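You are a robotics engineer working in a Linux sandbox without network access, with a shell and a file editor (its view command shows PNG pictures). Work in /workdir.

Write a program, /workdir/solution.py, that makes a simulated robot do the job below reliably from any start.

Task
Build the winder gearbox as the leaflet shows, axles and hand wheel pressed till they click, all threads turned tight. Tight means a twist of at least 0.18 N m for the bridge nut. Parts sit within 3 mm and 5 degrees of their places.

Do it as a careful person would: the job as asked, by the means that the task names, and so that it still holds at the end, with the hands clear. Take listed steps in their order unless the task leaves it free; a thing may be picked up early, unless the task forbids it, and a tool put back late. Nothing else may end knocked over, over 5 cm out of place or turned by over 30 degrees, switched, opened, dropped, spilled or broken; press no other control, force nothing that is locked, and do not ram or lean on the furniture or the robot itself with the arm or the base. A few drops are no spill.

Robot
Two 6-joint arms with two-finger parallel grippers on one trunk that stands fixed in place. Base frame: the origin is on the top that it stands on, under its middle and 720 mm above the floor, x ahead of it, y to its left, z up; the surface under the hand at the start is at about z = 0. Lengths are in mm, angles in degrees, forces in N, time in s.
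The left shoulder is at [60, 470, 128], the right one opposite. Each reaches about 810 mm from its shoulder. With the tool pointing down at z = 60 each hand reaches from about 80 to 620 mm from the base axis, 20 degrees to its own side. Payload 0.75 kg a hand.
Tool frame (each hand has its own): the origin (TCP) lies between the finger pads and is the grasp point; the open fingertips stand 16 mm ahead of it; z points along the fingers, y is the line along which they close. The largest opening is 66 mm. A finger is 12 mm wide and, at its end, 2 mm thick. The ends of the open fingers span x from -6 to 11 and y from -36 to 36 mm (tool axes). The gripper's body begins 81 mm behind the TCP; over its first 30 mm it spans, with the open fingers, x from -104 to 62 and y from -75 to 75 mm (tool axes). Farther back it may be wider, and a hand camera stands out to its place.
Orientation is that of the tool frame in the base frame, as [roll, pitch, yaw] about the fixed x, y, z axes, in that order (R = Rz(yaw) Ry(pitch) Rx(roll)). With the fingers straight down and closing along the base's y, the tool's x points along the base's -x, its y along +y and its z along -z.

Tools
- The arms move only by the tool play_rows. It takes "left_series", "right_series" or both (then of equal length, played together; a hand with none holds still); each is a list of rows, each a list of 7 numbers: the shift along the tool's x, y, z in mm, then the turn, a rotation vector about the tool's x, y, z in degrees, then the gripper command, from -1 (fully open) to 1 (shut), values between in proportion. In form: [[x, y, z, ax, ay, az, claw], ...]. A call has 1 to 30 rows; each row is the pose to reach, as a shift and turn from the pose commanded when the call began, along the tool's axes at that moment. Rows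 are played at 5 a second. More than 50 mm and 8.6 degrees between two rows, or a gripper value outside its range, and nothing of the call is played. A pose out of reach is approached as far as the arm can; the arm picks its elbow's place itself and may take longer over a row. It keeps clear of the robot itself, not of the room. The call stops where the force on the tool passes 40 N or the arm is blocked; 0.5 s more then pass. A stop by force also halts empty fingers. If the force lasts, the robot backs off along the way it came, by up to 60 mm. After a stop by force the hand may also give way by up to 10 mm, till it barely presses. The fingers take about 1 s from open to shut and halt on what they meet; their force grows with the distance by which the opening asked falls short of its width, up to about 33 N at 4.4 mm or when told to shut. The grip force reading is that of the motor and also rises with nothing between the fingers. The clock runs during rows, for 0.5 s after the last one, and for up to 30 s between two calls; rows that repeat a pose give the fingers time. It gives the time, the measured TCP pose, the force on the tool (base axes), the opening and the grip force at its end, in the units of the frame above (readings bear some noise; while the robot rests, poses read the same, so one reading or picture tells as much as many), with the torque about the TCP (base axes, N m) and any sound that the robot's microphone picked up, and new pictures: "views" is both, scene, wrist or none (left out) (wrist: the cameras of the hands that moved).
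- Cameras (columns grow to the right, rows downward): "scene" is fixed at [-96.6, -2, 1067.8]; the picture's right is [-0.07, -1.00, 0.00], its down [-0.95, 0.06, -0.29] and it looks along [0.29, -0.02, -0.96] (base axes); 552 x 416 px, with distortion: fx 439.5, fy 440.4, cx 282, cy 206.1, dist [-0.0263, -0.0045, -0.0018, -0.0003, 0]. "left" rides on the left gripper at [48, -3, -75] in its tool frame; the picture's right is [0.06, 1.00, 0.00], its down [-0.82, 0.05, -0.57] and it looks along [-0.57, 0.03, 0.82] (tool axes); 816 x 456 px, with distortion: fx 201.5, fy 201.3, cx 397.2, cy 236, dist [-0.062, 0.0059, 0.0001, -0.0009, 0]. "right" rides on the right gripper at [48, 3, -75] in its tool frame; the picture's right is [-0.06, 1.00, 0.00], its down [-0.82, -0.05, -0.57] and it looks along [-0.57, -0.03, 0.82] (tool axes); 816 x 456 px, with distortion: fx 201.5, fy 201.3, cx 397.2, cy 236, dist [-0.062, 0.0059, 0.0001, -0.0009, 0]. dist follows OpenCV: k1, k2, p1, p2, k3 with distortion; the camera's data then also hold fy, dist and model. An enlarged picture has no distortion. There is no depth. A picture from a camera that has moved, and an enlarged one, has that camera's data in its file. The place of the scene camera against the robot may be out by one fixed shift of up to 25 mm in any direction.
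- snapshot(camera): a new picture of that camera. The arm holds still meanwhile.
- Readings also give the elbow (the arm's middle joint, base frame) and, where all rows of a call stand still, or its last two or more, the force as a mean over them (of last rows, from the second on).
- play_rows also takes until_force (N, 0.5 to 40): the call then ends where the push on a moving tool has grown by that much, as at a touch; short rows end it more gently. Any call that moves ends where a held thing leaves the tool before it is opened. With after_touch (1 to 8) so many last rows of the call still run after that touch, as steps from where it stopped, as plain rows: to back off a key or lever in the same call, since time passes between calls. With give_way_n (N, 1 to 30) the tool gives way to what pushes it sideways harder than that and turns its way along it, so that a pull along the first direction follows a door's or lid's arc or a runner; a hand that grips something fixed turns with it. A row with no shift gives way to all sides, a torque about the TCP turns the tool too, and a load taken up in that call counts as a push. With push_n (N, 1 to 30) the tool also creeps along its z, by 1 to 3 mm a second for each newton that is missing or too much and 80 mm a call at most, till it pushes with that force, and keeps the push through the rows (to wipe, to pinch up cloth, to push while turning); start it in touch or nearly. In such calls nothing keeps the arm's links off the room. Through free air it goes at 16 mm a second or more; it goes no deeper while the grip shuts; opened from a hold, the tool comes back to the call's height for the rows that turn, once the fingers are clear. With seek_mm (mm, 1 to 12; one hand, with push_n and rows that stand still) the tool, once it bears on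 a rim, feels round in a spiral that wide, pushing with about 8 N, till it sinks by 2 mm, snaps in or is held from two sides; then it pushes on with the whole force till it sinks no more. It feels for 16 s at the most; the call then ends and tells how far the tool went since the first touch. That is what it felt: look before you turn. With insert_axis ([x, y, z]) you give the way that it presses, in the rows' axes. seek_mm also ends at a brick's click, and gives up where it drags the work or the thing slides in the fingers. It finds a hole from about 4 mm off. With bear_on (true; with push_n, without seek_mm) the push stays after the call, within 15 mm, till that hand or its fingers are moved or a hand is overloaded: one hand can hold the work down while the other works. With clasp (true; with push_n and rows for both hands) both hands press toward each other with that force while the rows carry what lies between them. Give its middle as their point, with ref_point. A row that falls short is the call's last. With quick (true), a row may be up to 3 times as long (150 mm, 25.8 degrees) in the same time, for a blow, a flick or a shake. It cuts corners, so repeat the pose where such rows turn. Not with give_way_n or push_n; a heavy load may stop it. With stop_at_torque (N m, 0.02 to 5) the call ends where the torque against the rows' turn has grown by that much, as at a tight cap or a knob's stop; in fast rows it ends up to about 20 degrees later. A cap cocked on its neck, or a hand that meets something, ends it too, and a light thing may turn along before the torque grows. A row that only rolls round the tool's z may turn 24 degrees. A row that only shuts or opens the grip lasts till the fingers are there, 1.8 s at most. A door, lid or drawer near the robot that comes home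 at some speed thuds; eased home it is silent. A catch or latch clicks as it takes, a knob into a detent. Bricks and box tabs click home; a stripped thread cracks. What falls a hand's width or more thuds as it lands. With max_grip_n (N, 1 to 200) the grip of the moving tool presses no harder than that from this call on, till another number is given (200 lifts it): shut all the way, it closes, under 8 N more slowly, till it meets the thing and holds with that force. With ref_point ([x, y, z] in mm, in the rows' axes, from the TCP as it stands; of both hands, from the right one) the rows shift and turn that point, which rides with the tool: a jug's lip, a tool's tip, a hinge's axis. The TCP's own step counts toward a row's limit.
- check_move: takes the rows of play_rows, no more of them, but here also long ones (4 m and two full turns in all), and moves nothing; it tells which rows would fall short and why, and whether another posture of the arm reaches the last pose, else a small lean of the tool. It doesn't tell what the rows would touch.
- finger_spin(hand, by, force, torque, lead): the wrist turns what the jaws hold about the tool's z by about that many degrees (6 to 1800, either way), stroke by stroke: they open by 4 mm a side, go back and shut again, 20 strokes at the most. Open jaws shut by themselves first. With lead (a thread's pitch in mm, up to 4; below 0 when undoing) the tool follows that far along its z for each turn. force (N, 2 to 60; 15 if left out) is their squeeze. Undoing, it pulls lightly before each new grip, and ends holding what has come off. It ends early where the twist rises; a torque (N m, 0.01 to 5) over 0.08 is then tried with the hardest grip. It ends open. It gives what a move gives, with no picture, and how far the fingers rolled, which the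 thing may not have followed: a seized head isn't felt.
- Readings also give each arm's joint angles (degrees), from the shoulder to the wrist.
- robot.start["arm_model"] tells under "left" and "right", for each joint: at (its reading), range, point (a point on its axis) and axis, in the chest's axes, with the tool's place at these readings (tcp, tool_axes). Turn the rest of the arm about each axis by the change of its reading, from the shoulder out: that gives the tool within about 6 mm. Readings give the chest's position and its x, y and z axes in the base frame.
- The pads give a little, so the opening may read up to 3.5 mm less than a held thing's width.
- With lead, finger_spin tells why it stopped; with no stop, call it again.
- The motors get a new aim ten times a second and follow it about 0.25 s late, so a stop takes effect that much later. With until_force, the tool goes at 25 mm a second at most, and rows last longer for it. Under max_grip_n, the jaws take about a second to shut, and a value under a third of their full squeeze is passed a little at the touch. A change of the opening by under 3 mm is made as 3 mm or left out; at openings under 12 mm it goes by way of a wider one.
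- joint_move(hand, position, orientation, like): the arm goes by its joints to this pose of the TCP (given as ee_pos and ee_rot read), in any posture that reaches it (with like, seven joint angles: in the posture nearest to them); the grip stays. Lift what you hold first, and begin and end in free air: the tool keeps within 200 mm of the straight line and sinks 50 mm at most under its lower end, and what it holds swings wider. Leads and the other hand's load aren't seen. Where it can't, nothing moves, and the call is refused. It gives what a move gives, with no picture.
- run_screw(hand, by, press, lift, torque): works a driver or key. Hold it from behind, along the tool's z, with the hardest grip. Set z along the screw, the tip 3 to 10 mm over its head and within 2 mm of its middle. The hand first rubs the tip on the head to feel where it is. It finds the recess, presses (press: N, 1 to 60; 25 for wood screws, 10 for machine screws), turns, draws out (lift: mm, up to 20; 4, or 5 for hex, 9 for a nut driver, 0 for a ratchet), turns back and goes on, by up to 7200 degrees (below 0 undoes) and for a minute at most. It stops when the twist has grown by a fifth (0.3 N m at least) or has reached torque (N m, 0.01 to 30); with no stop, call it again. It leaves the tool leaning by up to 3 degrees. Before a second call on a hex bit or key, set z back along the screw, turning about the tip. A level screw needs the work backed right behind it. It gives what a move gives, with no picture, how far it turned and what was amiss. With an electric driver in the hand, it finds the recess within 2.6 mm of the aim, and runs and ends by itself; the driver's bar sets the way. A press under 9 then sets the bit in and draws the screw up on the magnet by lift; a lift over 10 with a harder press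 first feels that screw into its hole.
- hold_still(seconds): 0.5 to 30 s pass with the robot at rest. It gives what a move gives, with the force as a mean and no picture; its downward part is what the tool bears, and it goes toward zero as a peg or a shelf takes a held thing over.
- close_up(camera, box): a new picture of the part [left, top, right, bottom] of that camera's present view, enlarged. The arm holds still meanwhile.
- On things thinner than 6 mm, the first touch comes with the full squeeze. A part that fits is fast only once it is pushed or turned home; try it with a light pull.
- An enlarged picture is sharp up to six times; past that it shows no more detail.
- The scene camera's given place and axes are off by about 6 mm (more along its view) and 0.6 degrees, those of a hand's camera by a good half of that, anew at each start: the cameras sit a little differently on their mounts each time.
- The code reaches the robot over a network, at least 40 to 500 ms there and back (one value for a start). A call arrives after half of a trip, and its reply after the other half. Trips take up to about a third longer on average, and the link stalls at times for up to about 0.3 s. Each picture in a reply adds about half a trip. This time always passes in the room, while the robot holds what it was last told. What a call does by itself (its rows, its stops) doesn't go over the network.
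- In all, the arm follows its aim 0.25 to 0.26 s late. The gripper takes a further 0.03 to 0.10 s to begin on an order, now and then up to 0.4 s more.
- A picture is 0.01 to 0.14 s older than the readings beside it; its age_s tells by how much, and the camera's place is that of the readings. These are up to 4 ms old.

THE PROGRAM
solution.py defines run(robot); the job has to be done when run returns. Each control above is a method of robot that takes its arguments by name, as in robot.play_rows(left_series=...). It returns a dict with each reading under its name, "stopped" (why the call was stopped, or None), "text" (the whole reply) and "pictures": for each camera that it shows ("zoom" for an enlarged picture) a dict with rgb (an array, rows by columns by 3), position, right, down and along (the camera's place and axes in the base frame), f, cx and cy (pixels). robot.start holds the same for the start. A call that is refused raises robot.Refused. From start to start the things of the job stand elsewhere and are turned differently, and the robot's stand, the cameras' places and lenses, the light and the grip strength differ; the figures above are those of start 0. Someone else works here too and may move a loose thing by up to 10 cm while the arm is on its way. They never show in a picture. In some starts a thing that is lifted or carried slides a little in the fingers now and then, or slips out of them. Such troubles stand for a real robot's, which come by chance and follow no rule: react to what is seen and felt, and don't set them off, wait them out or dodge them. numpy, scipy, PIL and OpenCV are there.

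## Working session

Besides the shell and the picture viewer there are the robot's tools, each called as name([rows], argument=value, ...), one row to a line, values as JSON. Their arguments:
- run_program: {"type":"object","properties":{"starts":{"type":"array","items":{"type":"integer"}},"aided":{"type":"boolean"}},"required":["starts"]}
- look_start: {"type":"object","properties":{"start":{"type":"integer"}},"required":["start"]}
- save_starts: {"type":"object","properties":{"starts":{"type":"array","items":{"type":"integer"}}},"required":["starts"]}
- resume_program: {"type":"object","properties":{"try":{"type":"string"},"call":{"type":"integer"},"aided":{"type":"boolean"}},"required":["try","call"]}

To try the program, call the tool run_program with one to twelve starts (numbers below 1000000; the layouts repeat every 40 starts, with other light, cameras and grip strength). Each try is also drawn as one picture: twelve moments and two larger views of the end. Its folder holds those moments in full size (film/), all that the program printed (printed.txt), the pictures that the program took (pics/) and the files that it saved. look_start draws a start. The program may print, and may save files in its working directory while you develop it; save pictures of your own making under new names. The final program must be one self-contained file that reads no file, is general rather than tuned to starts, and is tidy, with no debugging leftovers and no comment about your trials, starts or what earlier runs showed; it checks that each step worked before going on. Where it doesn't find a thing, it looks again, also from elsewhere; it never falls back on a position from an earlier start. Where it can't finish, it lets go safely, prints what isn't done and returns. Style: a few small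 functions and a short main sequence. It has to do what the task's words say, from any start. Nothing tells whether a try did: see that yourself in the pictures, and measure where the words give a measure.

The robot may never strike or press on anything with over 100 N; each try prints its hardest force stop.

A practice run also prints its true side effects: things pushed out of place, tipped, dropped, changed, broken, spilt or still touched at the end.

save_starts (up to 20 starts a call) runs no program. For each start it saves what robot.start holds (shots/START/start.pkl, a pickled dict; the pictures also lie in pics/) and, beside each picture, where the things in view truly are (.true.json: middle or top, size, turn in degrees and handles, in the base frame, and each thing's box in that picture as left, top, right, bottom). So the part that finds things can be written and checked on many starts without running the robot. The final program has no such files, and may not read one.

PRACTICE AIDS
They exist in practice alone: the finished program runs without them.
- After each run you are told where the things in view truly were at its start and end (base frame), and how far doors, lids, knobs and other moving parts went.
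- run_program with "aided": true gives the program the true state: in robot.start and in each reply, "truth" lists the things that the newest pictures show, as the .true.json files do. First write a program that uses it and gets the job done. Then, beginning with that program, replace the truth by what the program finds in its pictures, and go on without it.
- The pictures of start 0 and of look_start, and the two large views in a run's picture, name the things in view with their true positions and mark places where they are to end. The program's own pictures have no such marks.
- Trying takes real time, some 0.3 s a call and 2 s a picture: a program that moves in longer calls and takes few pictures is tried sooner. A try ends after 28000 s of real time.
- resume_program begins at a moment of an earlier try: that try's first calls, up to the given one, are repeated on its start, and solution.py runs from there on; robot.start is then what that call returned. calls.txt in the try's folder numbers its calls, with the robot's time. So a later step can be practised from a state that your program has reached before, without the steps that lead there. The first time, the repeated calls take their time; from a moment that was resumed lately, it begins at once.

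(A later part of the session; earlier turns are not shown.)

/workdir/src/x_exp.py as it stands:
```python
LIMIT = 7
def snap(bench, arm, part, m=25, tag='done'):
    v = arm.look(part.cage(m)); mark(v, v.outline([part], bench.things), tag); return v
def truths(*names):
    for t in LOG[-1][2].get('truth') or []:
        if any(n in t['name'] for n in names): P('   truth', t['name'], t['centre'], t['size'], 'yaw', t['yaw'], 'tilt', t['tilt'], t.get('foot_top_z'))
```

View /workdir/tmp/a.png

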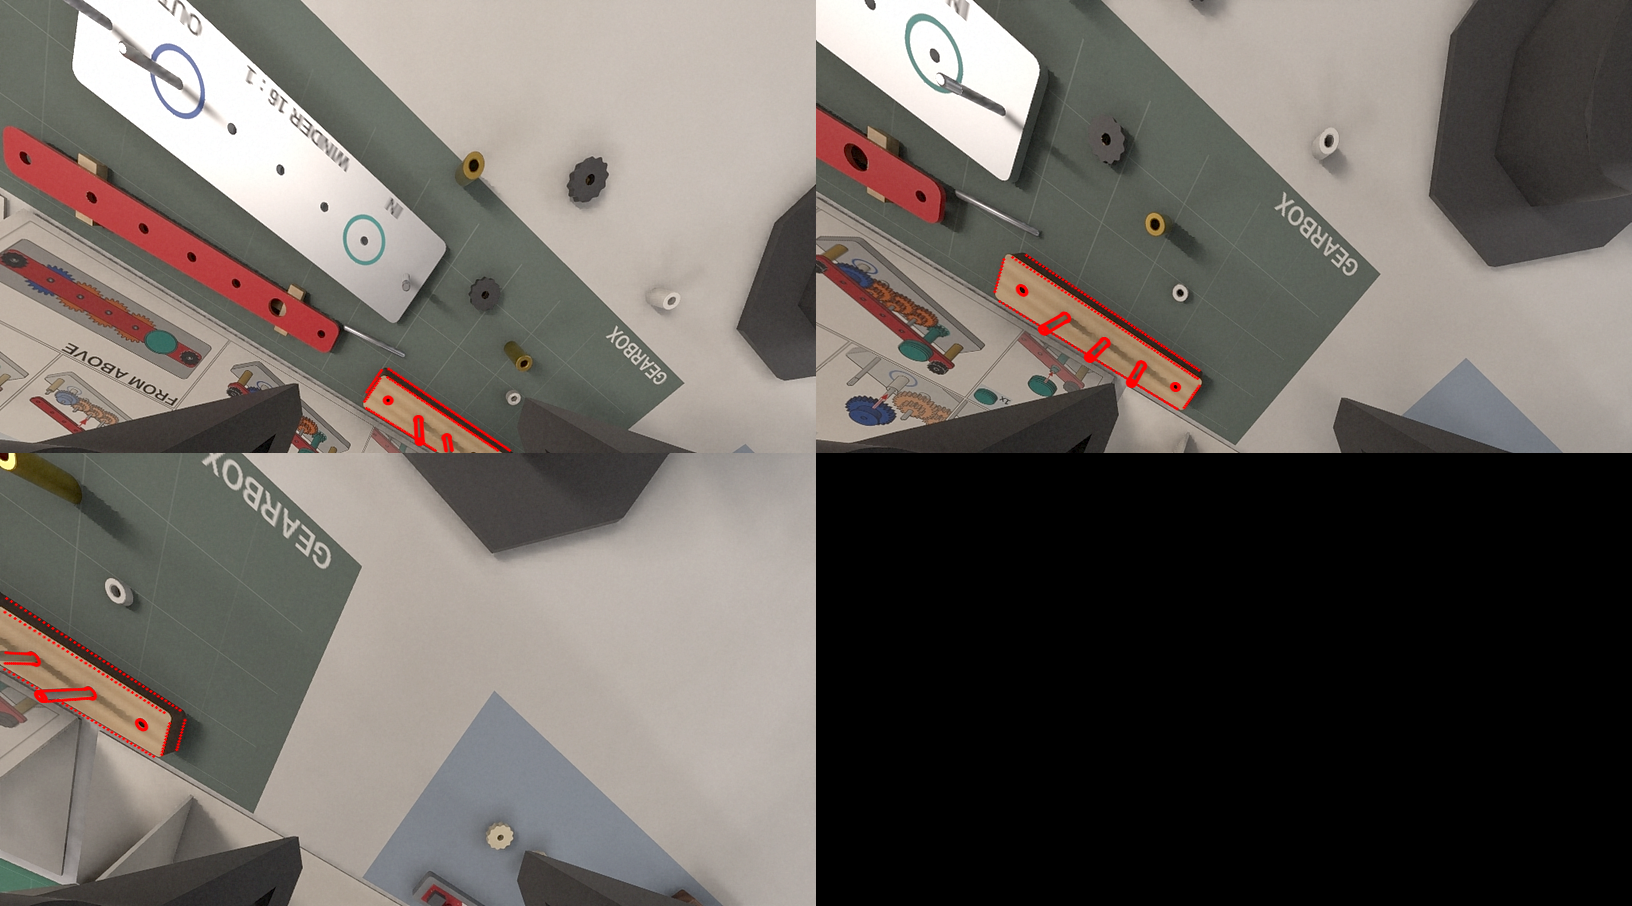

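```bash
cd /workdir && ls && wc -l src/*.py && cat tmp/ed.py && cat tmp/full.sh && cat tmp/mk.sh && cat tmp/final.py
```

```text
final.py
old
pics
runs
shots
solution.py
src
start0
tmp
  121 src/a_math.py
  206 src/b_shapes.py
  158 src/c_vision.py
  232 src/d_arm.py
   82 src/dev.py
   86 src/e_cal.py
  168 src/f_plan.py
  300 src/g_find.py
  662 src/h_job.py
    6 src/x_exp.py
 2021 total
def sub(p, old, new):
    p='/workdir/src/'+p+'.py'; s=open(p).read(); assert s.count(old)==1, (p, s.count(old), old[:60]); open(p,'w').write(s.replace(old,new))
def cut(p, a, b, new):
    p='/workdir/src/'+p+'.py'; s=open(p).read(); i=s.index(a); j=s.index(b,i+1) if b else len(s); open(p,'w').write(s[:i]+new+s[j:])
cd /workdir; sh tmp/mk.sh <<'EOF'
@guarded
def run(robot):
    rb, arms, bench = begin(robot)
    main(bench)
EOF
cd /workdir; cat src/[a-w]_*.py src/dev.py src/x_exp.py - > solution.py
import glob, re, ast
text = ''.join(open(f).read() for f in sorted(glob.glob('/workdir/src/[a-w]_*.py')))
drop = ('P(', 'tip(', 'checkpoint(', 'mark(', 'q0 = self.q', 'q0, tip0 =', 'best_room =', 'before = part.at')
text = '\n'.join(l for l in text.split('\n') if not l.strip().startswith(drop))
text = text.replace('def main(bench):\n', 'def run(robot):\n    bench = Bench(robot)\n').replace('range(LIMIT)', 'range(12)')
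ast.parse(text)
open('/workdir/final.py', 'w').write(text)
print(len(text.split('\n')), 'lines; longest', max(map(len, text.split('\n'))))
```

```bash
cd /workdir && cat src/g_find.py
```

```text
# ---------------------------------------------------------------- finding things

WHITE, TEAL = (1, 1, 1), (0.35, 0.61, 0.61)
PAINTS = {"rack": (0.73, 0.6, 0.45), "bridge": (0.78, 0.2, 0.22), "double gear": (1.03, 0.54, 0.32),
          "output gear": (0.34, 0.47, 0.83), "hand wheel": TEAL, "input gear": TEAL, "pillar": (0.7, 0.57, 0.27),
          "nut": (0.25, 0.25, 0.25), "long spacer": WHITE, "medium spacer": WHITE, "short spacer": WHITE,
          "axle": (0.7, 0.7, 0.7)}


def best_guess(bench, view, part, moves, turns=(0,), blur=0.5, toll=0):
    """Which of these shifts and turns of a part, with what rides on it, the picture bears out best: (score, pose).

    Each mm of a shift costs the `toll`."""
    family, options = bench.family(part), []
    screens = [thing for thing in bench.things if thing not in family and norm(thing.place - part.place) < 200]
    for turn in turns:
        guess = [Thing(thing.name, part.T @ spin(2, turn) @ inv(part.T) @ thing.T) for thing in family]
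        scores = match(view, view.outline(guess, screens * (part is not bench.bed)), moves, blur)
        scores -= toll * norm(moves, axis=1)
        options.append((scores.max(), pose(moves[scores.argmax()]) @ part.T @ spin(2, turn)))
    return max(options, key=first)


def suits(view, part, colours):
    """How well each of these colours suits this part, up to 1."""
    off = np.log(colours / view.white / PAINTS[part.kind])
    return np.exp(-off.var(-1) / 0.2 ** 2 - off.mean(-1) ** 2 / 1.3 ** 2)


def painted(view, part, T):
    """How well the colour on top of what stands at T suits this part."""
    return suits(view, part, np.median(view.colours(carry(T, part.shape.patch)), axis=0))


def sightings(view, part):
    """Where something of this part's outline and colour shows in the picture, as (score, pose, view)."""
    name, shape, paint, found = part.name, part.shape, np.log(PAINTS[part.kind]), []
    cells, colours = view.plan(shape.face + REST_TOP * (name == "bridge"))
    field = colours @ unit(paint - paint.mean() + 0.001)
    around = square(shape.half[0] + 8)
    bore = norm(around, axis=2) < 2.9
    for yaw in shape.yaws:
        gap = shape.gap(carry(spin(2, -yaw), around + UP * (shape.face - 0.1)))
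        outside = (gap > 0) * (gap < 3 + shape.half[1] / 4) * (10 * bore + (name != "nut"))
        scores = resemblance(field, (gap < 0) - outside)
        for score, place in peaks(cells, abs(scores) if name in FALLEN else scores, 24 if name == "nut" else 8):
            T = pose(place - UP * shape.face, (0, 0, yaw))
            found.append((score * painted(view, part, T), T, view))
    return found


def slide_along(views, part):
    """Moves a plate along its length, on which its holes repeat, to where the pictures show its colour."""
    x = np.arange(-260, 260)
    line = carry(part.T, np.outer(x, (1, 0, 0)) + UP * part.shape.height)
    votes = sum(~view.hides(line, []) * (suits(view, part, view.colours(line)) - 0.25) for view in views)
    covered = np.convolve(np.sign(votes), np.ones(int(2 * part.shape.half[0])), "same")
    part.T = part.T @ shift(x[covered >= covered.max() - 1].mean(), 0, 0)


def refine(bench, views, view, part):
    """Fits a roughly placed part to a picture; a plate also to the others, and end for end."""
    plate = isinstance(part.shape, Plate)
    if plate:
        part.T = best_guess(bench, view, part, grid(24, 2), np.arange(-12, 13, 3), 1.2)[1]
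        slide_along(views, part)
        view = max(views, key=lambda view: len(view.outline([part])) - norm(view.T[:3, 3] - part.place) / 10)
    part.T = best_guess(bench, view, part, grid(5 + 3 * plate, 0.8), part.shape.turns)[1]
    if plate:
        ways = [[best_guess(bench, view, part, grid(4, 0.8), [turn])[0] for view in views] for turn in (0, 180)]
        part.T = part.T @ spin(2, 180 * np.sum(ways, axis=1).argmax())


def candidates(bench, views, part, name):
    """Poses that the part may have under this name, as (how well all the pictures bear it out, name, pose)."""
    part.take_for(name)
    plate, tried, options = isinstance(part.shape, Plate), [], []
    for score, T, view in sorted((s for view in views for s in sightings(view, part)), key=first, reverse=True):
        if score < 0.2 or len(tried) == (4 if plate else 32 if name in FALLEN else 16):
            break
        if all(norm(T[:3, 3] - place) > 4 + 20 * plate for place in tried) and bench.is_free(T[:3, 3]):
            tried.append(T[:3, 3])
            part.T = T
            refine(bench, views, view, part)
            options.append((evidence(bench, views, part), name, part.T))
            part.T = NOWHERE
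    return options


def evidence(bench, views, part):
    """How well those pictures that should show the part bear it out, up to 1."""
    scores = [best_guess(bench, view, part, grid(4, 0.8))[0] * painted(view, part, part.T)
              for view in views if not view.hides(carry(part.T, part.shape.patch), []).any()]
    return sum(scores) / (len(scores) + 1)


def find(bench, views, parts, names):
    """Places these like parts, which may go by any of these names; what is in doubt gets a close look."""
    options = [option for name in names for option in candidates(bench, views, parts[0], name)]
    for score, name, T in sorted(options, key=first, reverse=True):
        if parts and score > 0.1 and bench.is_free(T[:3, 3]):
            parts[0].take_for(name)
            parts[0].T, sure = T, score > 0.22 and "spacer" not in name and name not in FALLEN
            P('found', name, score, T[:3, 3], heading(T[:3, 0]))
            if sure or name in GRIPS and confirm(bench, parts[0]):
                bench.backdrop = max(bench.backdrop, parts[0].place[0] + 38 * (parts.pop(0).kind != bench.handled))
            else:
                parts[0].lose()
    for part in parts:
        part.lose()


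def find_in_rack(bench, views, axles):
    """Looks for lost axles in the rack's free holes; returns those still missing."""
    for T in free_holes(bench, bench.rack, 38):
        seen = Thing("axle", T)
        scores = [best_guess(bench, view, seen, grid(3, 0.8))[0] for view in views if len(view.outline([seen], bench.things)) > 100]
        P('rack hole', np.array(scores))
        if axles and sum(scores) > 0.25 * len(scores):
            axles[0].base = bench.rack
            axles.pop(0).T = T
    return axles


def find_bed_again(bench, views):
    """Looks whether the bed has been pushed from its place."""
    bed, before = bench.bed, bench.bed.T
    view = max(views, key=lambda view: len(view.outline([bed])))
    there = best_guess(bench, view, bed, grid(5, 0.8), (-0.5, 0, 0.5))[0]
    P('bed there', there)
    if there < 0.7:
        bed.T = best_guess(bench, view, bed, grid(112, 4), np.arange(-45, 46, 3), 2.5)[1]
        score, T = best_guess(bench, view, bed, grid(6, 0.8), np.arange(-2, 2.1, 0.5))
        P('bed elsewhere', score, untwist(inv(before) @ T))
        bed.T = T if score > max(0.3, there + 0.1) else before


def survey(bench):
    """Finds the bed and all that stands loose on the table; the kind of part that was in hand last may have fallen."""
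    views, parts = list(bench.tour()), [thing for thing in bench.things if thing.base is None and thing is not bench.bed]
    find_bed_again(bench, views)
    if any(map(bench.held, bench.arms)):
        return
    rack, along = bench.rack, bench.rack.T[:3, 0]
    for part in parts:
        part.lose()
    for kind in sorted(PAINTS, key=lambda kind: kind == bench.handled):
        missing = [part for part in parts if part.kind == kind]
        names = [kind] * (kind != "axle") + [name for name in FALLEN if name.endswith(kind) and kind == bench.handled]
        if kind == "axle" and missing:
            missing = find_in_rack(bench, views, missing)
        if missing:
            find(bench, views, missing, names)
        if kind == "rack" and rack.T[:3, 0] @ along < 0:
            rack.T = rack.T @ spin(2, 180)
    bench.rests += [Thing("rest", part.T @ shift(0, 0, -REST_TOP)) for part in parts if part.name == "bridge"]


def confirm(bench, part):
    """Looks at a part from close by and from two sides, which shows whether it has the right height."""
    move, rays, top = best_move(bench, part, part.T, part.T, LEANS), [], part.place[2] + part.shape.height
    if move.cost > 30:
        return False
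    arm, inward = move.arm, WORK_MIDDLE * [1, move.arm.side, 0] - part.place
    hover(bench, move, part)
    aside = min((pose(unit(inward) * 20) @ arm.T @ shift(0, y, 0) for y in (-90, 90)),
                key=lambda T: min(strain(T, arm.side), 9) + crowding(clearance(T, arm.width, TRUNK, bench.backdrop)))
    for _ in range(2):
        if rays:
            arm.glide(aside, step=25, rest=4)
        if not locate(bench, arm, part, 12):
            return False
        rays.append((carry(arm.T, arm.mount[:3, 3]), part.place + UP * part.shape.height))
    (eye, seen), (other_eye, other_seen) = rays
    along = np.linalg.lstsq(np.c_[seen - eye, other_eye - other_seen], other_eye - eye, rcond=None)[0][0]
    meeting = eye + along * (seen - eye)
    P('confirm', meeting - UP * top)
    part.T = pose(meeting - UP * part.shape.height - part.place) @ part.T
    return -4.5 < meeting[2] - top < (28 if part.kind == bench.handled else 4.5)


def settle(bench, view, part, reach):
    """Fits a part that stands within `reach` of its place to a picture; returns whether it is there."""
    before, part.T = part.T, best_guess(bench, view, part, grid(reach, 0.8), part.shape.turns)[1]
    edges = view.outline(bench.family(part), bench.things)
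    T, share = fit(view, part.T, edges, np.array([3, 3, 1, 0.3, 0.3, 3]), (1, 0.6, 0.4))
    part.T = pose(T[:3, 3], (0, 0, heading(T[:3, 0]))) if share > 0.25 else before
    return share > 0.25


def locate(bench, arm, part, reach):
    """Looks for a part near its place; an axle, whose ends hardly show, is found by what it stands in."""
    view = arm.look(part.cage(reach + 3))
    if part.name == "axle":
        return settle(bench, view, part.base, reach) and settle(bench, view, part, 0.8)
    return settle(bench, view, part, reach)


def support(view, things, screens=()):
    """How well the picture bears out that these things stand where they are thought to, up to 1."""
    return match(view, view.outline(things, screens), np.zeros((1, 3)), 0.4)[0]


def see_bed(bench, view):
    """Finds the bed afresh in this picture."""
    bed, options = bench.bed, []
    before = bed.T
    for reach, turns in ((0, [0]), (12, [0]), (16, range(-4, 5))):
        bed.T = best_guess(bench, view, bed, grid(reach, 1), turns, toll=0.008)[1]
        edges = view.outline(bench.family(bed), bench.things)
        bed.T = fit(view, bed.T, edges, np.array([2, 2, 0.5, 0.1, 0.1, 0.5]), (2.5, 1.5, 1, 0.6, 0.4))[0]
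        options.append((support(view, bench.family(bed), bench.things), bed.T))
        bed.T = before
        if options[-1][0] > (0.45 if reach else 0.7):
            break
    score, T = max(options, key=first)
    P('  bed', score)
    if score < 0.3:
        raise Trouble("the bed is not where it was")
    bed.T = T


def see_held(view, part):
    """Checks how the part sits in the fingers, between which it may have slid, tipped or turned.

    A shift along the line of sight hardly shows, so it takes the strongest evidence; a rod's tilt shows at its ends."""
    hand, options = part.base.T, []
    before = part.at
    moves = np.array(list(product(np.arange(-7, 7.1, 0.5), [0], range(-9, 10)))) @ hand[:3, :3].T
    costs = norm(moves, axis=1) / 33 + (moves @ unit(part.place - view.T[:3, 3]) / 12) ** 2
    costs *= 1 if part.name in ("axle", "nut", "short spacer") else 0.25
    for tilt, turn in product(range(-15, 16, 3), part.shape.turns if part.shape.toothed else [0]):
        tipped = hand @ pose(TIP, (0, tilt, 0)) @ pose(-TIP) @ part.at @ spin(2, turn)
        edges = view.outline([Thing(part.name, tipped)])
        heights = carry(inv(tipped), edges[:, :3])[:, 2]
        ends = edges[(heights < 1.3) | (heights > 63.9)]
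        scores = match(view, np.vstack([edges] + [ends] * 6 * (part.name in ("pillar", "axle"))), moves, 0.4) - costs
        options.append((scores.max() - abs(tilt) / 50, pose(moves[scores.argmax()]) @ tipped))
    score, T = max(options, key=first)
    part.T = fit(view, T, view.outline([Thing(part.name, T)]), np.array([0.5, 0.5, 0.2, 0.3, 0.3, 3]), (0.8, 0.6, 0.4))[0]
    P('held', support(view, [part]), score, untwist(part.at @ inv(before))[3:], (part.at - before)[:3, 3])
    mark(view, view.outline([part]), 'held')


def see_slide(view, part):
    """Checks how far a softly held part has been pushed up between the fingers."""
    moves = np.outer(np.arange(10), part.T[:3, 2])
    scores = match(view, view.outline([part]), moves, 0.4)
    P('slide', scores)
    part.T = pose(moves[scores.argmax()]) @ part.T


def see_top(bench, view, part):
    """Finds the top of a standing axle, which leans till it has clicked: (score, how far off its place)."""
    edges, moves = view.outline([part], bench.others(part)), grid(8, 0.4)
    edges = edges[edges[:, 2] > part.place[2] + part.shape.height - 8]
    return max(zip(match(view, edges, moves, 0.4) - norm(moves, axis=1) / 100, moves), key=first)


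def see_from_side(bench, arm):
    """Finds the bed from beside the input gear; returns how high above its seat that gear's teal begins."""
    x = LEAFLET[0].x
    view = arm.look(carry(bench.bed.T, list(product((x - 70, x + 120), [0], (-15, 75)))))
    see_bed(bench, view)
    foot, heights = carry(bench.bed.T, (x, 0, BED_TOP)), np.arange(2, 46)
    front = foot + 12 * unit((view.T[:3, 3] - foot) * [1, 1, 0]) + UP * heights[:, None]
    red, green, _ = (view.colours(front) / view.white).T
    teal = green > 1.3 * red
    height = heights[np.argmax(np.cumsum(teal[::-1] - 0.5)[::-1])]
    mark(view, np.vstack([view.outline(bench.family(bench.bed), bench.things)[:, :3], front[teal]]), 'side')
    P('RES side', 'tip', carry(inv(bench.bed.T), carry(arm.T, TIP)) - (x, 0, 0), 'w', arm.width, 'gear', height)
    return height


def see_seated(bench, arm, part):
    """Checks that the part just let go stands on its seat, and notes how its teeth stand."""
    view = arm.look(part.cage(30))
    see_bed(bench, view)
    score, T = best_guess(bench, view, part, grid(1 + 1.5 * part.shape.toothed, 0.5), part.shape.turns, 0.4)
    if part.name == "axle":
        score = arm.snapped + see_top(bench, view, part)[0]
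    P('seated', score)
    if score < 0.25:
        part.lose()
        raise Trouble(f"the {part.name} is not on its seat")
    if part.shape.toothed:
        see_teeth(bench, view, part, T)


def see_teeth(bench, view, part, T):
    """Notes how the teeth of a seated part stand that shows at about T."""
    def teeth(turn):
        edges = view.outline([Thing(part.name, T @ spin(2, turn))], bench.others(part))
        return edges[norm(edges[:, :2] - T[:2, 3], axis=1) > 8]

    turn = max(np.arange(0, 30, 2.5), key=lambda turn: match(view, teeth(turn), grid(1.5, 0.5), 0.4).max())
    T = fit(view, T @ spin(2, turn), teeth(turn), np.array([1, 1, 0.5, 0.5, 0.5, 5]), (1, 0.6, 0.4))[0]
    part.T = pose(part.place, (0, 0, heading(T[:3, 0])))
```

```bash
cd /workdir && cat src/c_vision.py
```

```text
# ---------------------------------------------------------------- pictures


class View:
    """A picture taken from the pose T, with the fingers that stand in it."""

    def __init__(self, picture, T, fingers):
        self.rgb = picture["rgb"].astype(np.float32) + 8
        self.f = np.array([picture["f"], picture.get("fy", picture["f"])])
        self.centre = np.array([picture["cx"], picture["cy"]])
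        self.T, self.fingers, self.slopes = T, fingers, {}
        self.size, self.white = np.array(self.rgb.shape[1::-1]), np.percentile(self.rgb[::4, ::4], 90, axis=(0, 1))

    def pixels(self, points, camera=None):
        p = carry(inv(self.T if camera is None else camera), points)
        return np.clip(p[..., :2] / np.maximum(p[..., 2:], 1e-3), -9, 9) * self.f + self.centre

    def sample(self, uv, image=None):
        """Colours at an array of pixels, NaN outside the picture."""
        uv = uv.astype(np.float32)
        return cv2.remap(self.rgb if image is None else image, uv[..., 0], uv[..., 1], cv2.INTER_LINEAR,
                         borderMode=cv2.BORDER_CONSTANT, borderValue=(np.nan,) * 4)

    def colours(self, points):
        return np.nan_to_num(self.sample(self.pixels(points)[None])[0], nan=1)

    def plan(self, z):
        """A map of what lies at the height z round the picture's middle: its cells and their log colours."""
        ray = self.T[:3, :3] @ np.r_[(self.size / 2 - self.centre) / self.f, 1]
        cells = self.T[:3, 3] + ray * (z - self.T[2, 3]) / ray[2] + square(270)
        return cells, np.log(self.sample(self.pixels(cells)))

    def hides(self, points, screens):
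        """Which points lie outside the picture, or behind the fingers or one of `screens`."""
        back = (self.T[:3, 3] - points)[:, None]
        rays = points[:, None] + unit(back) * SIGHT_STEPS[:, None]
        near_rays = rays + unit(back) * np.maximum(norm(back, axis=2, keepdims=True) - 200, 0)
        hidden = (abs(self.pixels(points) / self.size - 0.5) > 0.495).any(1)
        for thing in screens:
            hidden |= (thing.gap(rays) < -0.05).any(1)
        return hidden | (self.fingers.gap(near_rays) < 0.3).any(1)

    def outline(self, things, screens=()):
        """The edges of these things that should show."""
        found = [moved(thing.T, thing.shape.edges(carry(inv(thing.T), self.T[:3, 3]))) for thing in things]
        edges = np.vstack(found)
        return edges[~self.hides(edges[:, :3], {*things, *screens})]

    def across(self, edges):
        """Each edge point's pixel, the way across the edge there, and the pixels per mm."""
        uv = self.pixels(edges[:, :3])
        along = self.pixels(edges[:, :3] + 0.1 * edges[:, 3:]) - uv
        depth = carry(inv(self.T), edges[:, :3])[:, 2:]
        return uv, unit(along[:, ::-1] * [1, -1]), self.f[0] / np.maximum(depth, 10)


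SIGHT_STEPS = np.r_[0.5, 1, 2, 3, np.arange(4, 60, 2), np.arange(60, 260, 5)]


def moved(T, edges):
    return np.c_[carry(T, edges[:, :3]), edges[:, 3:] @ T[:3, :3].T]


def trace(view, edges, reach):
    """Finds each edge within `reach` mm: its pixel, and the way across it, scaled to mm and by trust."""
    uv, normal, scale = view.across(edges)
    offsets = np.arange(-reach - 1, reach + 1, 0.1)
    line = uv[:, None] + (normal * scale)[:, None] * offsets[:, None]
    aside = (normal[:, ::-1] * [1, -1] * scale)[:, None]
    colours = np.mean([view.sample(line + aside * s) for s in (-0.25, 0, 0.25)], axis=0)
    sigma = max(1.2, 10 / np.median(scale))
    slope = np.nan_to_num(norm(gaussian_filter1d(colours, sigma, axis=1, order=1), axis=2))
    contrast = np.nan_to_num(2.5 * sigma * slope / gaussian_filter1d(colours.mean(2), sigma, axis=1))
    peak = (slope >= np.roll(slope, 1, 1)) & (slope > np.roll(slope, -1, 1)) & (abs(offsets) < reach)
    merit = peak * np.minimum(contrast, 0.3) * np.exp(-(offsets / reach) ** 2)
    rows, best = np.arange(len(uv)), np.clip(merit.argmax(1), 1, len(offsets) - 2)
    a, b, c = (slope[rows, best + i] for i in (-1, 0, 1))
    offset = offsets[best] + 0.1 * np.clip((a - c) / (2 * (a - 2 * b + c) - 1e-9), -1, 1)
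    trust = (merit[rows, best] > 0) * np.clip(contrast[rows, best] / 0.15 - 0.3, 0, 1)
    return uv + normal * scale * offset[:, None], normal / scale * trust[:, None]


def fit(view, T, edges, doubt, reaches=(1.5, 1.0, 0.6, 0.4)):
    """Refines the pose T of what has these edges; `doubt` is how far each freedom may be off.

    Returns the pose and the share of the edges that were met."""
    if len(edges) < 12:
        return T, 0.0
    edges, x = moved(inv(T), edges), np.zeros(6)
    for reach in reaches:
        uv, normal = trace(view, moved(T @ twist(x), edges), reach)

        def misfit(x):
            off = view.pixels(carry(T @ twist(x), edges[:, :3])) - uv
            return np.r_[(off * normal).sum(1), 0.05 * len(edges) ** 0.5 * x / doubt]

        x = least_squares(misfit, x, loss=lambda z: lenient(z, len(edges)), f_scale=reach / 3, max_nfev=20).x
    trust = norm(normal * view.across(moved(T @ twist(x), edges))[2], axis=1)
    return T @ twist(x), np.mean(trust * (abs(misfit(x)[:-6]) < 0.25 * trust))


def lenient(z, count):
    """A loss that forgives outliers among the first `count` residuals only."""
    loss = np.array([z, np.ones_like(z), np.zeros_like(z)])
    t = 1 + z[:count]
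    loss[:, :count] = np.log(t), 1 / t, -1 / t ** 2
    return loss


def match(view, edges, moves, blur):
    """How well the picture bears out these edges, shifted by each of `moves`: up to 1."""
    if len(edges) < 12:
        return np.zeros(len(moves))
    _, normal, scale = view.across(edges)
    sigma = max(0.8, round(2 * blur * np.median(scale)) / 2)
    if sigma not in view.slopes:
        smooth = cv2.GaussianBlur(np.log(view.rgb), (0, 0), sigma)
        view.slopes[sigma] = [cv2.Sobel(smooth, -1, i, 1 - i) * sigma * 0.3 for i in (1, 0)]
    uv = view.pixels(edges[:, :3] + moves[:, None])
    gx, gy = (np.nan_to_num(view.sample(uv, slope)) for slope in view.slopes[sigma])
    across, whole = ((gx * normal[:, :1] + gy * normal[:, 1:]) ** 2).sum(2), (gx ** 2 + gy ** 2).sum(2)
    return ((2 * across - whole) / (whole + 0.08 ** 2)).mean(1)


def grid(reach, step):
    x, y = np.meshgrid(*[np.arange(-reach, reach + step / 2, step)] * 2)
    return np.c_[x.ravel(), y.ravel(), 0 * x.ravel()]


def square(reach):
    """The cells of a map."""
    count = int(reach / 1.5)
    return grid(count * 1.5, 1.5).reshape(2 * count + 1, -1, 3)


def resemblance(field, pattern):
    """How like the pattern a map is round each cell, up to 1."""
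    def mean(image, kernel):
        return cv2.filter2D(image.astype(np.float32), -1, kernel / kernel.sum())

    known, filled = ~np.isnan(field), np.nan_to_num(field)
    shares, means, squares = ([mean(image, np.maximum(sign * pattern, 0)) for sign in (1, -1)]
                              for image in (known, filled, filled ** 2))
    seen = np.minimum(*shares) > 0.8
    means, squares = (np.array(sums) / np.maximum(shares, 0.5) for sums in (means, squares))
    return seen * (means[0] - means[1]) / 2 / np.sqrt(abs(squares.mean(0) - means.mean(0) ** 2) + 0.05 ** 2)


def peaks(cells, scores, count):
    """The highest summits of a map, as (score, place)."""
    summits = np.where(scores >= cv2.dilate(scores, np.ones((11, 11))), scores, -1).ravel()
    return [(summits[i], cells.reshape(-1, 3)[i]) for i in np.argsort(-summits)[:count]]


def first(pair):
    return pair[0]
```

```bash
cd /workdir && cat src/h_job.py | head -340
```

```text
# ---------------------------------------------------------------- the bench

Step = namedtuple("Step", "name x z entry")  # a seat on the bed, and the height at which the part meets its pin
LEAFLET = [*(Step("axle", i * PITCH, AXLE_FOOT, BED_TOP) for i in range(-2, 3)),
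           Step("short spacer", 0, 16, 70), Step("medium spacer", PITCH, 16, 70), Step("long spacer", 2 * PITCH, 16, 70),
           Step("input gear", -2 * PITCH, 16, 70), Step("double gear", -PITCH, 16, 70), Step("double gear", 0, 25, 70),
           Step("double gear", PITCH, 34, 70), Step("output gear", 2 * PITCH, 43, 70),
           Step("pillar", -STUD_X, 16, 78), Step("pillar", STUD_X, 16, 78), Step("bridge", 0, 64, 78),
           Step("nut", -STUD_X, 70, 78), Step("nut", STUD_X, 70, 78), Step("hand wheel", -2 * PITCH, 75, 83)]


class Bench:
    """The two arms and all that is known to stand on the table."""

    def __init__(self, robot):
        readings = dict(robot.start)
        self.arms = [Arm(robot, side, readings) for side in (1, -1)]
        self.bed, self.rack = Thing("bed", NOWHERE), Thing("rack", NOWHERE)
        self.backdrop, self.rests, self.tours, self.calibrated = 340, [], 0, False
        self.last, self.handled, self.loose, self.meshed = LEAFLET[0], None, 0, True
        self.things = [self.bed, self.rack, *(Thing("stud", shift(x, 0, BED_TOP), self.bed) for x in (-STUD_X, STUD_X)),
                       *(Thing("axle", shift(38 * i, 0, AXLE_FOOT), self.rack) for i in range(-2, 3)),
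                       *(Thing(step.name, NOWHERE) for step in LEAFLET if step.name != "axle")]

    def others(self, part):
        return [thing for thing in self.things if thing is not part]

    def family(self, part):
        """The part and what rides on it, but for what may turn its teeth any way."""
        return [part] + [thing for thing in self.things if thing.base is part and not thing.shape.toothed]

    def is_free(self, place):
        return all(thing.gap(place + UP) > 5 for thing in self.things)

    def held(self, arm):
        return next((thing for thing in self.things if thing.base is arm), None)

    def open_steps(self):
        """What is left to do, in order; the farthest axle hole comes first, so that the nearer ones can pass axles on."""
        steps = [step for step in LEAFLET if all(thing.step != step for thing in self.things)]
        axles = sorted((step for step in steps if step.name == "axle"),
                       key=lambda step: -norm(carry(self.bed.T, (step.x, 0, 0)) - SHOULDER))
        return axles + steps[len(axles):]

    @property
    def pops(self):
        return sum(arm.pops for arm in self.arms)

    def unclicked(self):
        fits = [thing for thing in self.things if thing.step and thing.name in ("axle", "hand wheel")]
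        return fits if sum(arm.clicks for arm in self.arms) + self.loose < len(fits) else []

    def slack_nuts(self):
        return [thing for thing in self.things if thing.step and thing.name == "nut" and not thing.tight]

    def make_way(self, arm):
        """Parks the other arm; a stop of either arm shifts the commands of both, so both are sent afresh."""
        for other in self.arms:
            parking = downward((250, 470 * other.side, 230), 180)
            if other is not arm and norm((other.T - parking)[:3, 3]) > 40:
                other.travel(parking, rest=0)
                for each in self.arms:
                    each.astray = True

    def tour(self):
        """Pictures of the whole table top, taken from other places each time."""
        aside = (0, 0, 30, -25)[self.tours % 4]
        self.tours += 1
        for arm in [arm for arm in self.arms if not self.held(arm)]:
            self.make_way(arm)
            arm.opening = 66
            for x, y in ((320, 120), (125, 100), (135, 260), (320, 300), (300, 500)):
                arm.travel(downward((x, (y + aside) * arm.side, 270), 180 + aside), rest=4)
                yield arm.look()


# ---------------------------------------------------------------- handling


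def holds(arm, part):
    return abs(arm.width + 1.5 - GRIPS[part.name].width) < 2.7


def approach(move, part, height):
    """The hand's pose with the fingertips so high above the part's foot."""
    yaw = move.pick_yaw
    if len(part.shape.yaws) > 1:
        yaw += wrap(2 * (heading(part.T[:3, 0]) - yaw)) / 2
    return hand_at(part.place + UP * height, yaw, move.lean) @ shift(TIP[0] * (part.name == "nut"), 0, 0)


def hover(bench, move, part):
    bench.make_way(move.arm)
    move.arm.opening = GRIPS[part.name].width + 12
    move.arm.travel(approach(move, part, CLEAR + 5 - part.place[2]), rest=4)


def unhindered(move, part):
    """The move, with the hand turned a little if the arm's own foot would be in its way down."""
    inward = unit((SHOULDER * [1, move.arm.side, 0] - part.place) * [1, 1, 0])
    heights = np.linspace(CLEAR, GRIPS[part.name].height, 8)
    for margin, turn in product((6, 3, 0), (0, -15, 15, -30, 30)):
        turned = move._replace(pick_yaw=move.pick_yaw + turn)
        if move.arm.reaches(pose(margin * (inward - UP)) @ approach(turned, part, height) for height in heights):
            P('unhindered', margin, turn)
            return turned
    return move


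def grasp(bench, move, part):
    hover(bench, move, part)
    arm, grip, move = move.arm, GRIPS[part.name], unhindered(move, part)
    for reach, height, step in ((12, part.shape.height + 8, 20), (3, grip.height, 8)):
        if not locate(bench, arm, part, reach):
            raise Trouble(f"the {part.name} is not where it was")
        arm.lower(approach(move, part, height), step, rest=4 if reach > 3 else 2)
    arm.grip(0)
    held = inv(arm.T) @ part.T
    P('gripped', arm.width, carry(inv(held), TIP))
    if not holds(arm, part):
        raise Trouble(f"the fingers missed the {part.name}")
    held[1, 3] -= carry(held, UP * grip.height)[1]
    part.origin, part.stance, part.base, part.at = part.T, (move.place_yaw, move.lean), arm, held


def pick(bench, move, part):
    grasp(bench, move, part)
    part.step = None
    move.arm.glide(pose(UP * 20) @ move.arm.T, rest=0)
    move.arm.glide(pose(UP * max(0, CLEAR - part.place[2])) @ move.arm.T, step=30, rest=0)


def let_go(arm, part, base, T):
    arm.glide(arm.T, rest=0)
    arm.grip(arm.width + 12, max_grip_n=200)
    part.base = base
    part.T = T
    arm.rise(CLEAR + 15, rest=3)


def clear_hands(bench):
    """Lifts both hands out of the work and notes what they have lost."""
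    for arm in bench.arms:
        part = bench.held(arm)
        if part and not holds(arm, part):
            part.lose()
        if not bench.held(arm):
            arm.grip(min(66, arm.width + 12), max_grip_n=200)
        if carry(arm.T, TIP)[2] < CLEAR + 60:
            arm.rise(CLEAR + 60)


def turned_to_place(part, place):
    """The pose that the held part gets at this place when the hand turns as planned."""
    return pose(place, (0, 0, heading((downward(place, *part.stance) @ part.at)[:3, 0])))


def set_down(bench, part, T):
    """Stands the held part on the table."""
    arm = part.base
    arm.travel(pose(UP * CLEAR) @ T @ inv(part.at), rest=0)
    arm.glide(pose(UP * 18) @ T @ inv(part.at), step=25, rest=4)
    see_held(arm.look(part.cage(8)), part)
    arm.lower(pose(UP * 5) @ T @ inv(part.at))
    arm.glide(pose(-UP - arm.lag) @ T @ inv(part.at), step=3)
    let_go(arm, part, None, T)


FEELERS = np.array([(0, 0), (0, 0), (-1, 0), (1, 0), (0, 1), (0, -1), (-2, 0), (2, 0), (-3, 0), (3, 0)]) * 1.25


class Fitting:
    """A held part on its way to its seat on the bed."""

    def __init__(self, bench, part, step):
        self.bench, self.arm, self.part, self.step = bench, part.base, part, step
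        self.arm.snapped = False

    @property
    def seat(self):
        """The part's pose on the bed: turned as the hand was planned to stand, and so that its teeth mesh."""
        bed, place = self.bench.bed.T, (self.step.x, 0, self.step.z)
        yaw = heading((inv(bed) @ turned_to_place(self.part, carry(bed, place)))[:3, 0]) * (self.part.name != "bridge")
        for gear in self.bench.things if "gear" in self.part.name else ():
            if gear.step and gear.shape.toothed and abs(gear.step.x + PITCH - self.step.x) < 1:
                yaw -= wrap(24 * yaw + 12 * heading(gear.at[:3, 0]) + 180) / 24
        return pose(place, (0, 0, yaw))

    @property
    def height(self):
        return carry(inv(self.bench.bed.T), self.part.place)[2]

    @property
    def offset(self):
        return norm(carry(inv(self.bench.bed.T @ self.seat), self.part.place)[:2])

    @property
    def clicked(self):
        return self.part.name == "axle" and self.arm.snapped

    @property
    def entered(self):
        return self.clicked or self.height < self.step.entry - (1.2 if self.part.name == "nut" else 3.5)

    def hand(self, z, nudge=pose()):
        return self.bench.bed.T @ shift(0, 0, z - self.step.z) @ self.seat @ nudge @ inv(self.part.at)

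    def come_over(self):
        self.bench.make_way(self.arm)
        self.arm.travel(self.hand(max(CLEAR, self.step.entry + 34)), rest=0)

    def line_up(self, above, aside=0):
        """Holds the part over its seat, or so far beside it, and looks at both in one picture."""
        arm, part, bed = self.arm, self.part, self.bench.bed
        T = self.hand(self.step.entry + above)
        arm.glide(T @ shift(0, aside * np.sign(T[:3, 1] @ (WORK_MIDDLE * [1, arm.side, 0] - T[:3, 3])), 0), step=12, rest=4)
        if part.name == "input gear":
            arm.grip(0, max_grip_n=3)
        if not holds(arm, part):
            raise Trouble(f"the {part.name} has slipped")
        view = arm.look(np.vstack([part.cage(6), carry(bed.T, grid(42, 84) + (self.step.x, 0, BED_TOP))]))
        see_held(view, part)
        see_bed(self.bench, view)

    def touch(self, aside):
        """Lowers the part onto its pin or hole, so far off the middle."""
        point, entry = self.part.at[:3, 3], self.step.entry
        self.arm.lower(self.hand(entry + 5) @ shift(*aside, 0), rest=2)
        self.arm.dip(point, carry(self.hand(entry) @ shift(*aside, 0), point), 7)

    def gauge(self):
        """The part rests at the entry's height, which tells how far off it sits along the camera's line of sight."""
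        sight = self.part.place - carry(self.arm.T, self.arm.mount[:3, 3])
        tip('gauge', self)
        self.part.T = pose(sight * (self.step.entry - self.height) / sight[2]) @ self.part.T
        self.arm.glide(self.hand(self.step.entry + 14), rest=0)

    def coax(self):
        """Works a part that has caught on the bevel further in; one that bears beside it would only tip."""
        arm = self.arm
        for force in (0, 0, 12, 0) if self.part.name != "input gear" else (0,):
            if self.entered or self.offset > (1.8 if self.height > self.step.entry - 1.5 else 3):
                break
            if force:
                arm.glide(arm.T, rest=0)
                arm.push(force, self.part.place)
            else:
                arm.glide(pose(-UP * (3 + max(0, arm.lag[2]))) @ arm.T, step=2)
            tip('coax', self)

    def enter(self):
        """Starts the part on its pin or in its hole, feeling round if it does not go at once.

        Straight over its seat the bridge hides the bed, and an axle's foot can't be told from the hole behind it."""
        part = self.part
        for i, aside in enumerate(FEELERS):
            if part.name == "bridge" and i % 3 == 0:
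                self.line_up(22, 45)
            self.line_up(*((30, 21, 38)[i % 3], 9) if part.name == "axle" else [18])
            if part.name == "nut":
                self.touch((0, 4.5))
                self.gauge()
            self.touch(aside + (0.15 if part.name == "axle" else 0.6, 0))
            tip('enter', self)
            self.coax()
            if part.name == "input gear":
                see_slide(self.arm.look(part.cage(12)), part)
            if self.entered:
                return
            if self.height > self.step.entry + 2:
                self.gauge()
        raise Trouble(f"the {part.name} does not go on")

    def drop(self):
        """Lets the part fall the last bit onto its pin, which a push aside would spring out of the bed."""
        arm, entry = self.arm, self.step.entry
        self.line_up(18)
        self.line_up(7)
        for _ in range(8):
            if not 2 < self.height - entry < 5:
                arm.glide(pose(UP * np.clip(entry + 3.5 - self.height, -2, 2)) @ arm.T, step=1)
            point = self.part.at[:3, 3]
            arm.centre(point, carry(self.hand(self.height), point), 0.35)
            tip('drop', self)
            if self.height - entry < 6 and self.offset < 0.4:
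                break
        arm.grip(arm.width + 5)

    def sink(self):
        """Lowers the part to its seat; one that lands on a neighbour is lifted and turned or shifted a little."""
        turns = [(spin(2, turn), depth) for turn, depth in ((5, 1), (-5, 1), (0, 5), (7.5, 5))]
        shifts = [(shift(x, y, 0), 3) for x, y in ((0, 1.5), (0, -1.5), (1.5, 0), (-1.5, 0))]
        away = pose(self.bench.bed.T[:3, 0] * 0.5 * self.part.shape.toothed)
        for i, (nudge, depth) in enumerate([(pose(), 1)] + (turns if self.part.shape.toothed else shifts)):
            if i:
                self.arm.glide(self.hand(self.height + 3, nudge), step=2, rest=1)
            self.arm.glide(away @ self.hand(self.step.z - depth, nudge), step=8)
            tip('down' if not i else 'again', self)
            if self.offset > (3 if self.part.name == "axle" else 5):
                break
            if self.clicked or self.height < self.step.z + (2.5 if self.part.name == "bridge" else 4):
                return
        raise Trouble(f"the {self.part.name} does not go down")

    def click(self):
        """Pushes an axle home, as far as the fingers' hold allows."""
        borne = self.arm.click(self.part.place, 19)
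        if not self.clicked and (self.offset > 3 or not borne):
            raise Trouble("the axle is not in its hole")

    def release(self):
        let_go(self.arm, self.part, self.bench.bed, self.bench.bed.T @ self.seat)


THREAD = 2170  # degrees that a nut turns from the top of its stud down to the bridge
TIGHT = 0.27  # N m, with a margin for the reading's noise


def stroke(arm, step, drag):
    """Turns the wrist as far as it goes; returns whether the twist stayed light all the way."""
    while arm.command[5] < 149:
        if not arm.roll(min(150, arm.command[5] + 29.5 * step), step, stop_at_torque=0.15) or arm.torque > drag + 0.15:
            return False
    return True


def wrench(arm, drag):
    """Leans on the turn degree by degree; returns whether the twist outgrew the wrist's own drag by enough."""
    for _ in range(15):
        if arm.torque > drag + TIGHT:
            return True
        arm.roll(arm.command[5] + 1, 2)
    return False


def run_down(arm, nut):
    """Turns the held nut stroke by stroke, following it down its stud, till it is tight."""
    low = min(0, 5 - carry(inv(nut.T), carry(arm.T, TIP))[2]) - 2
```

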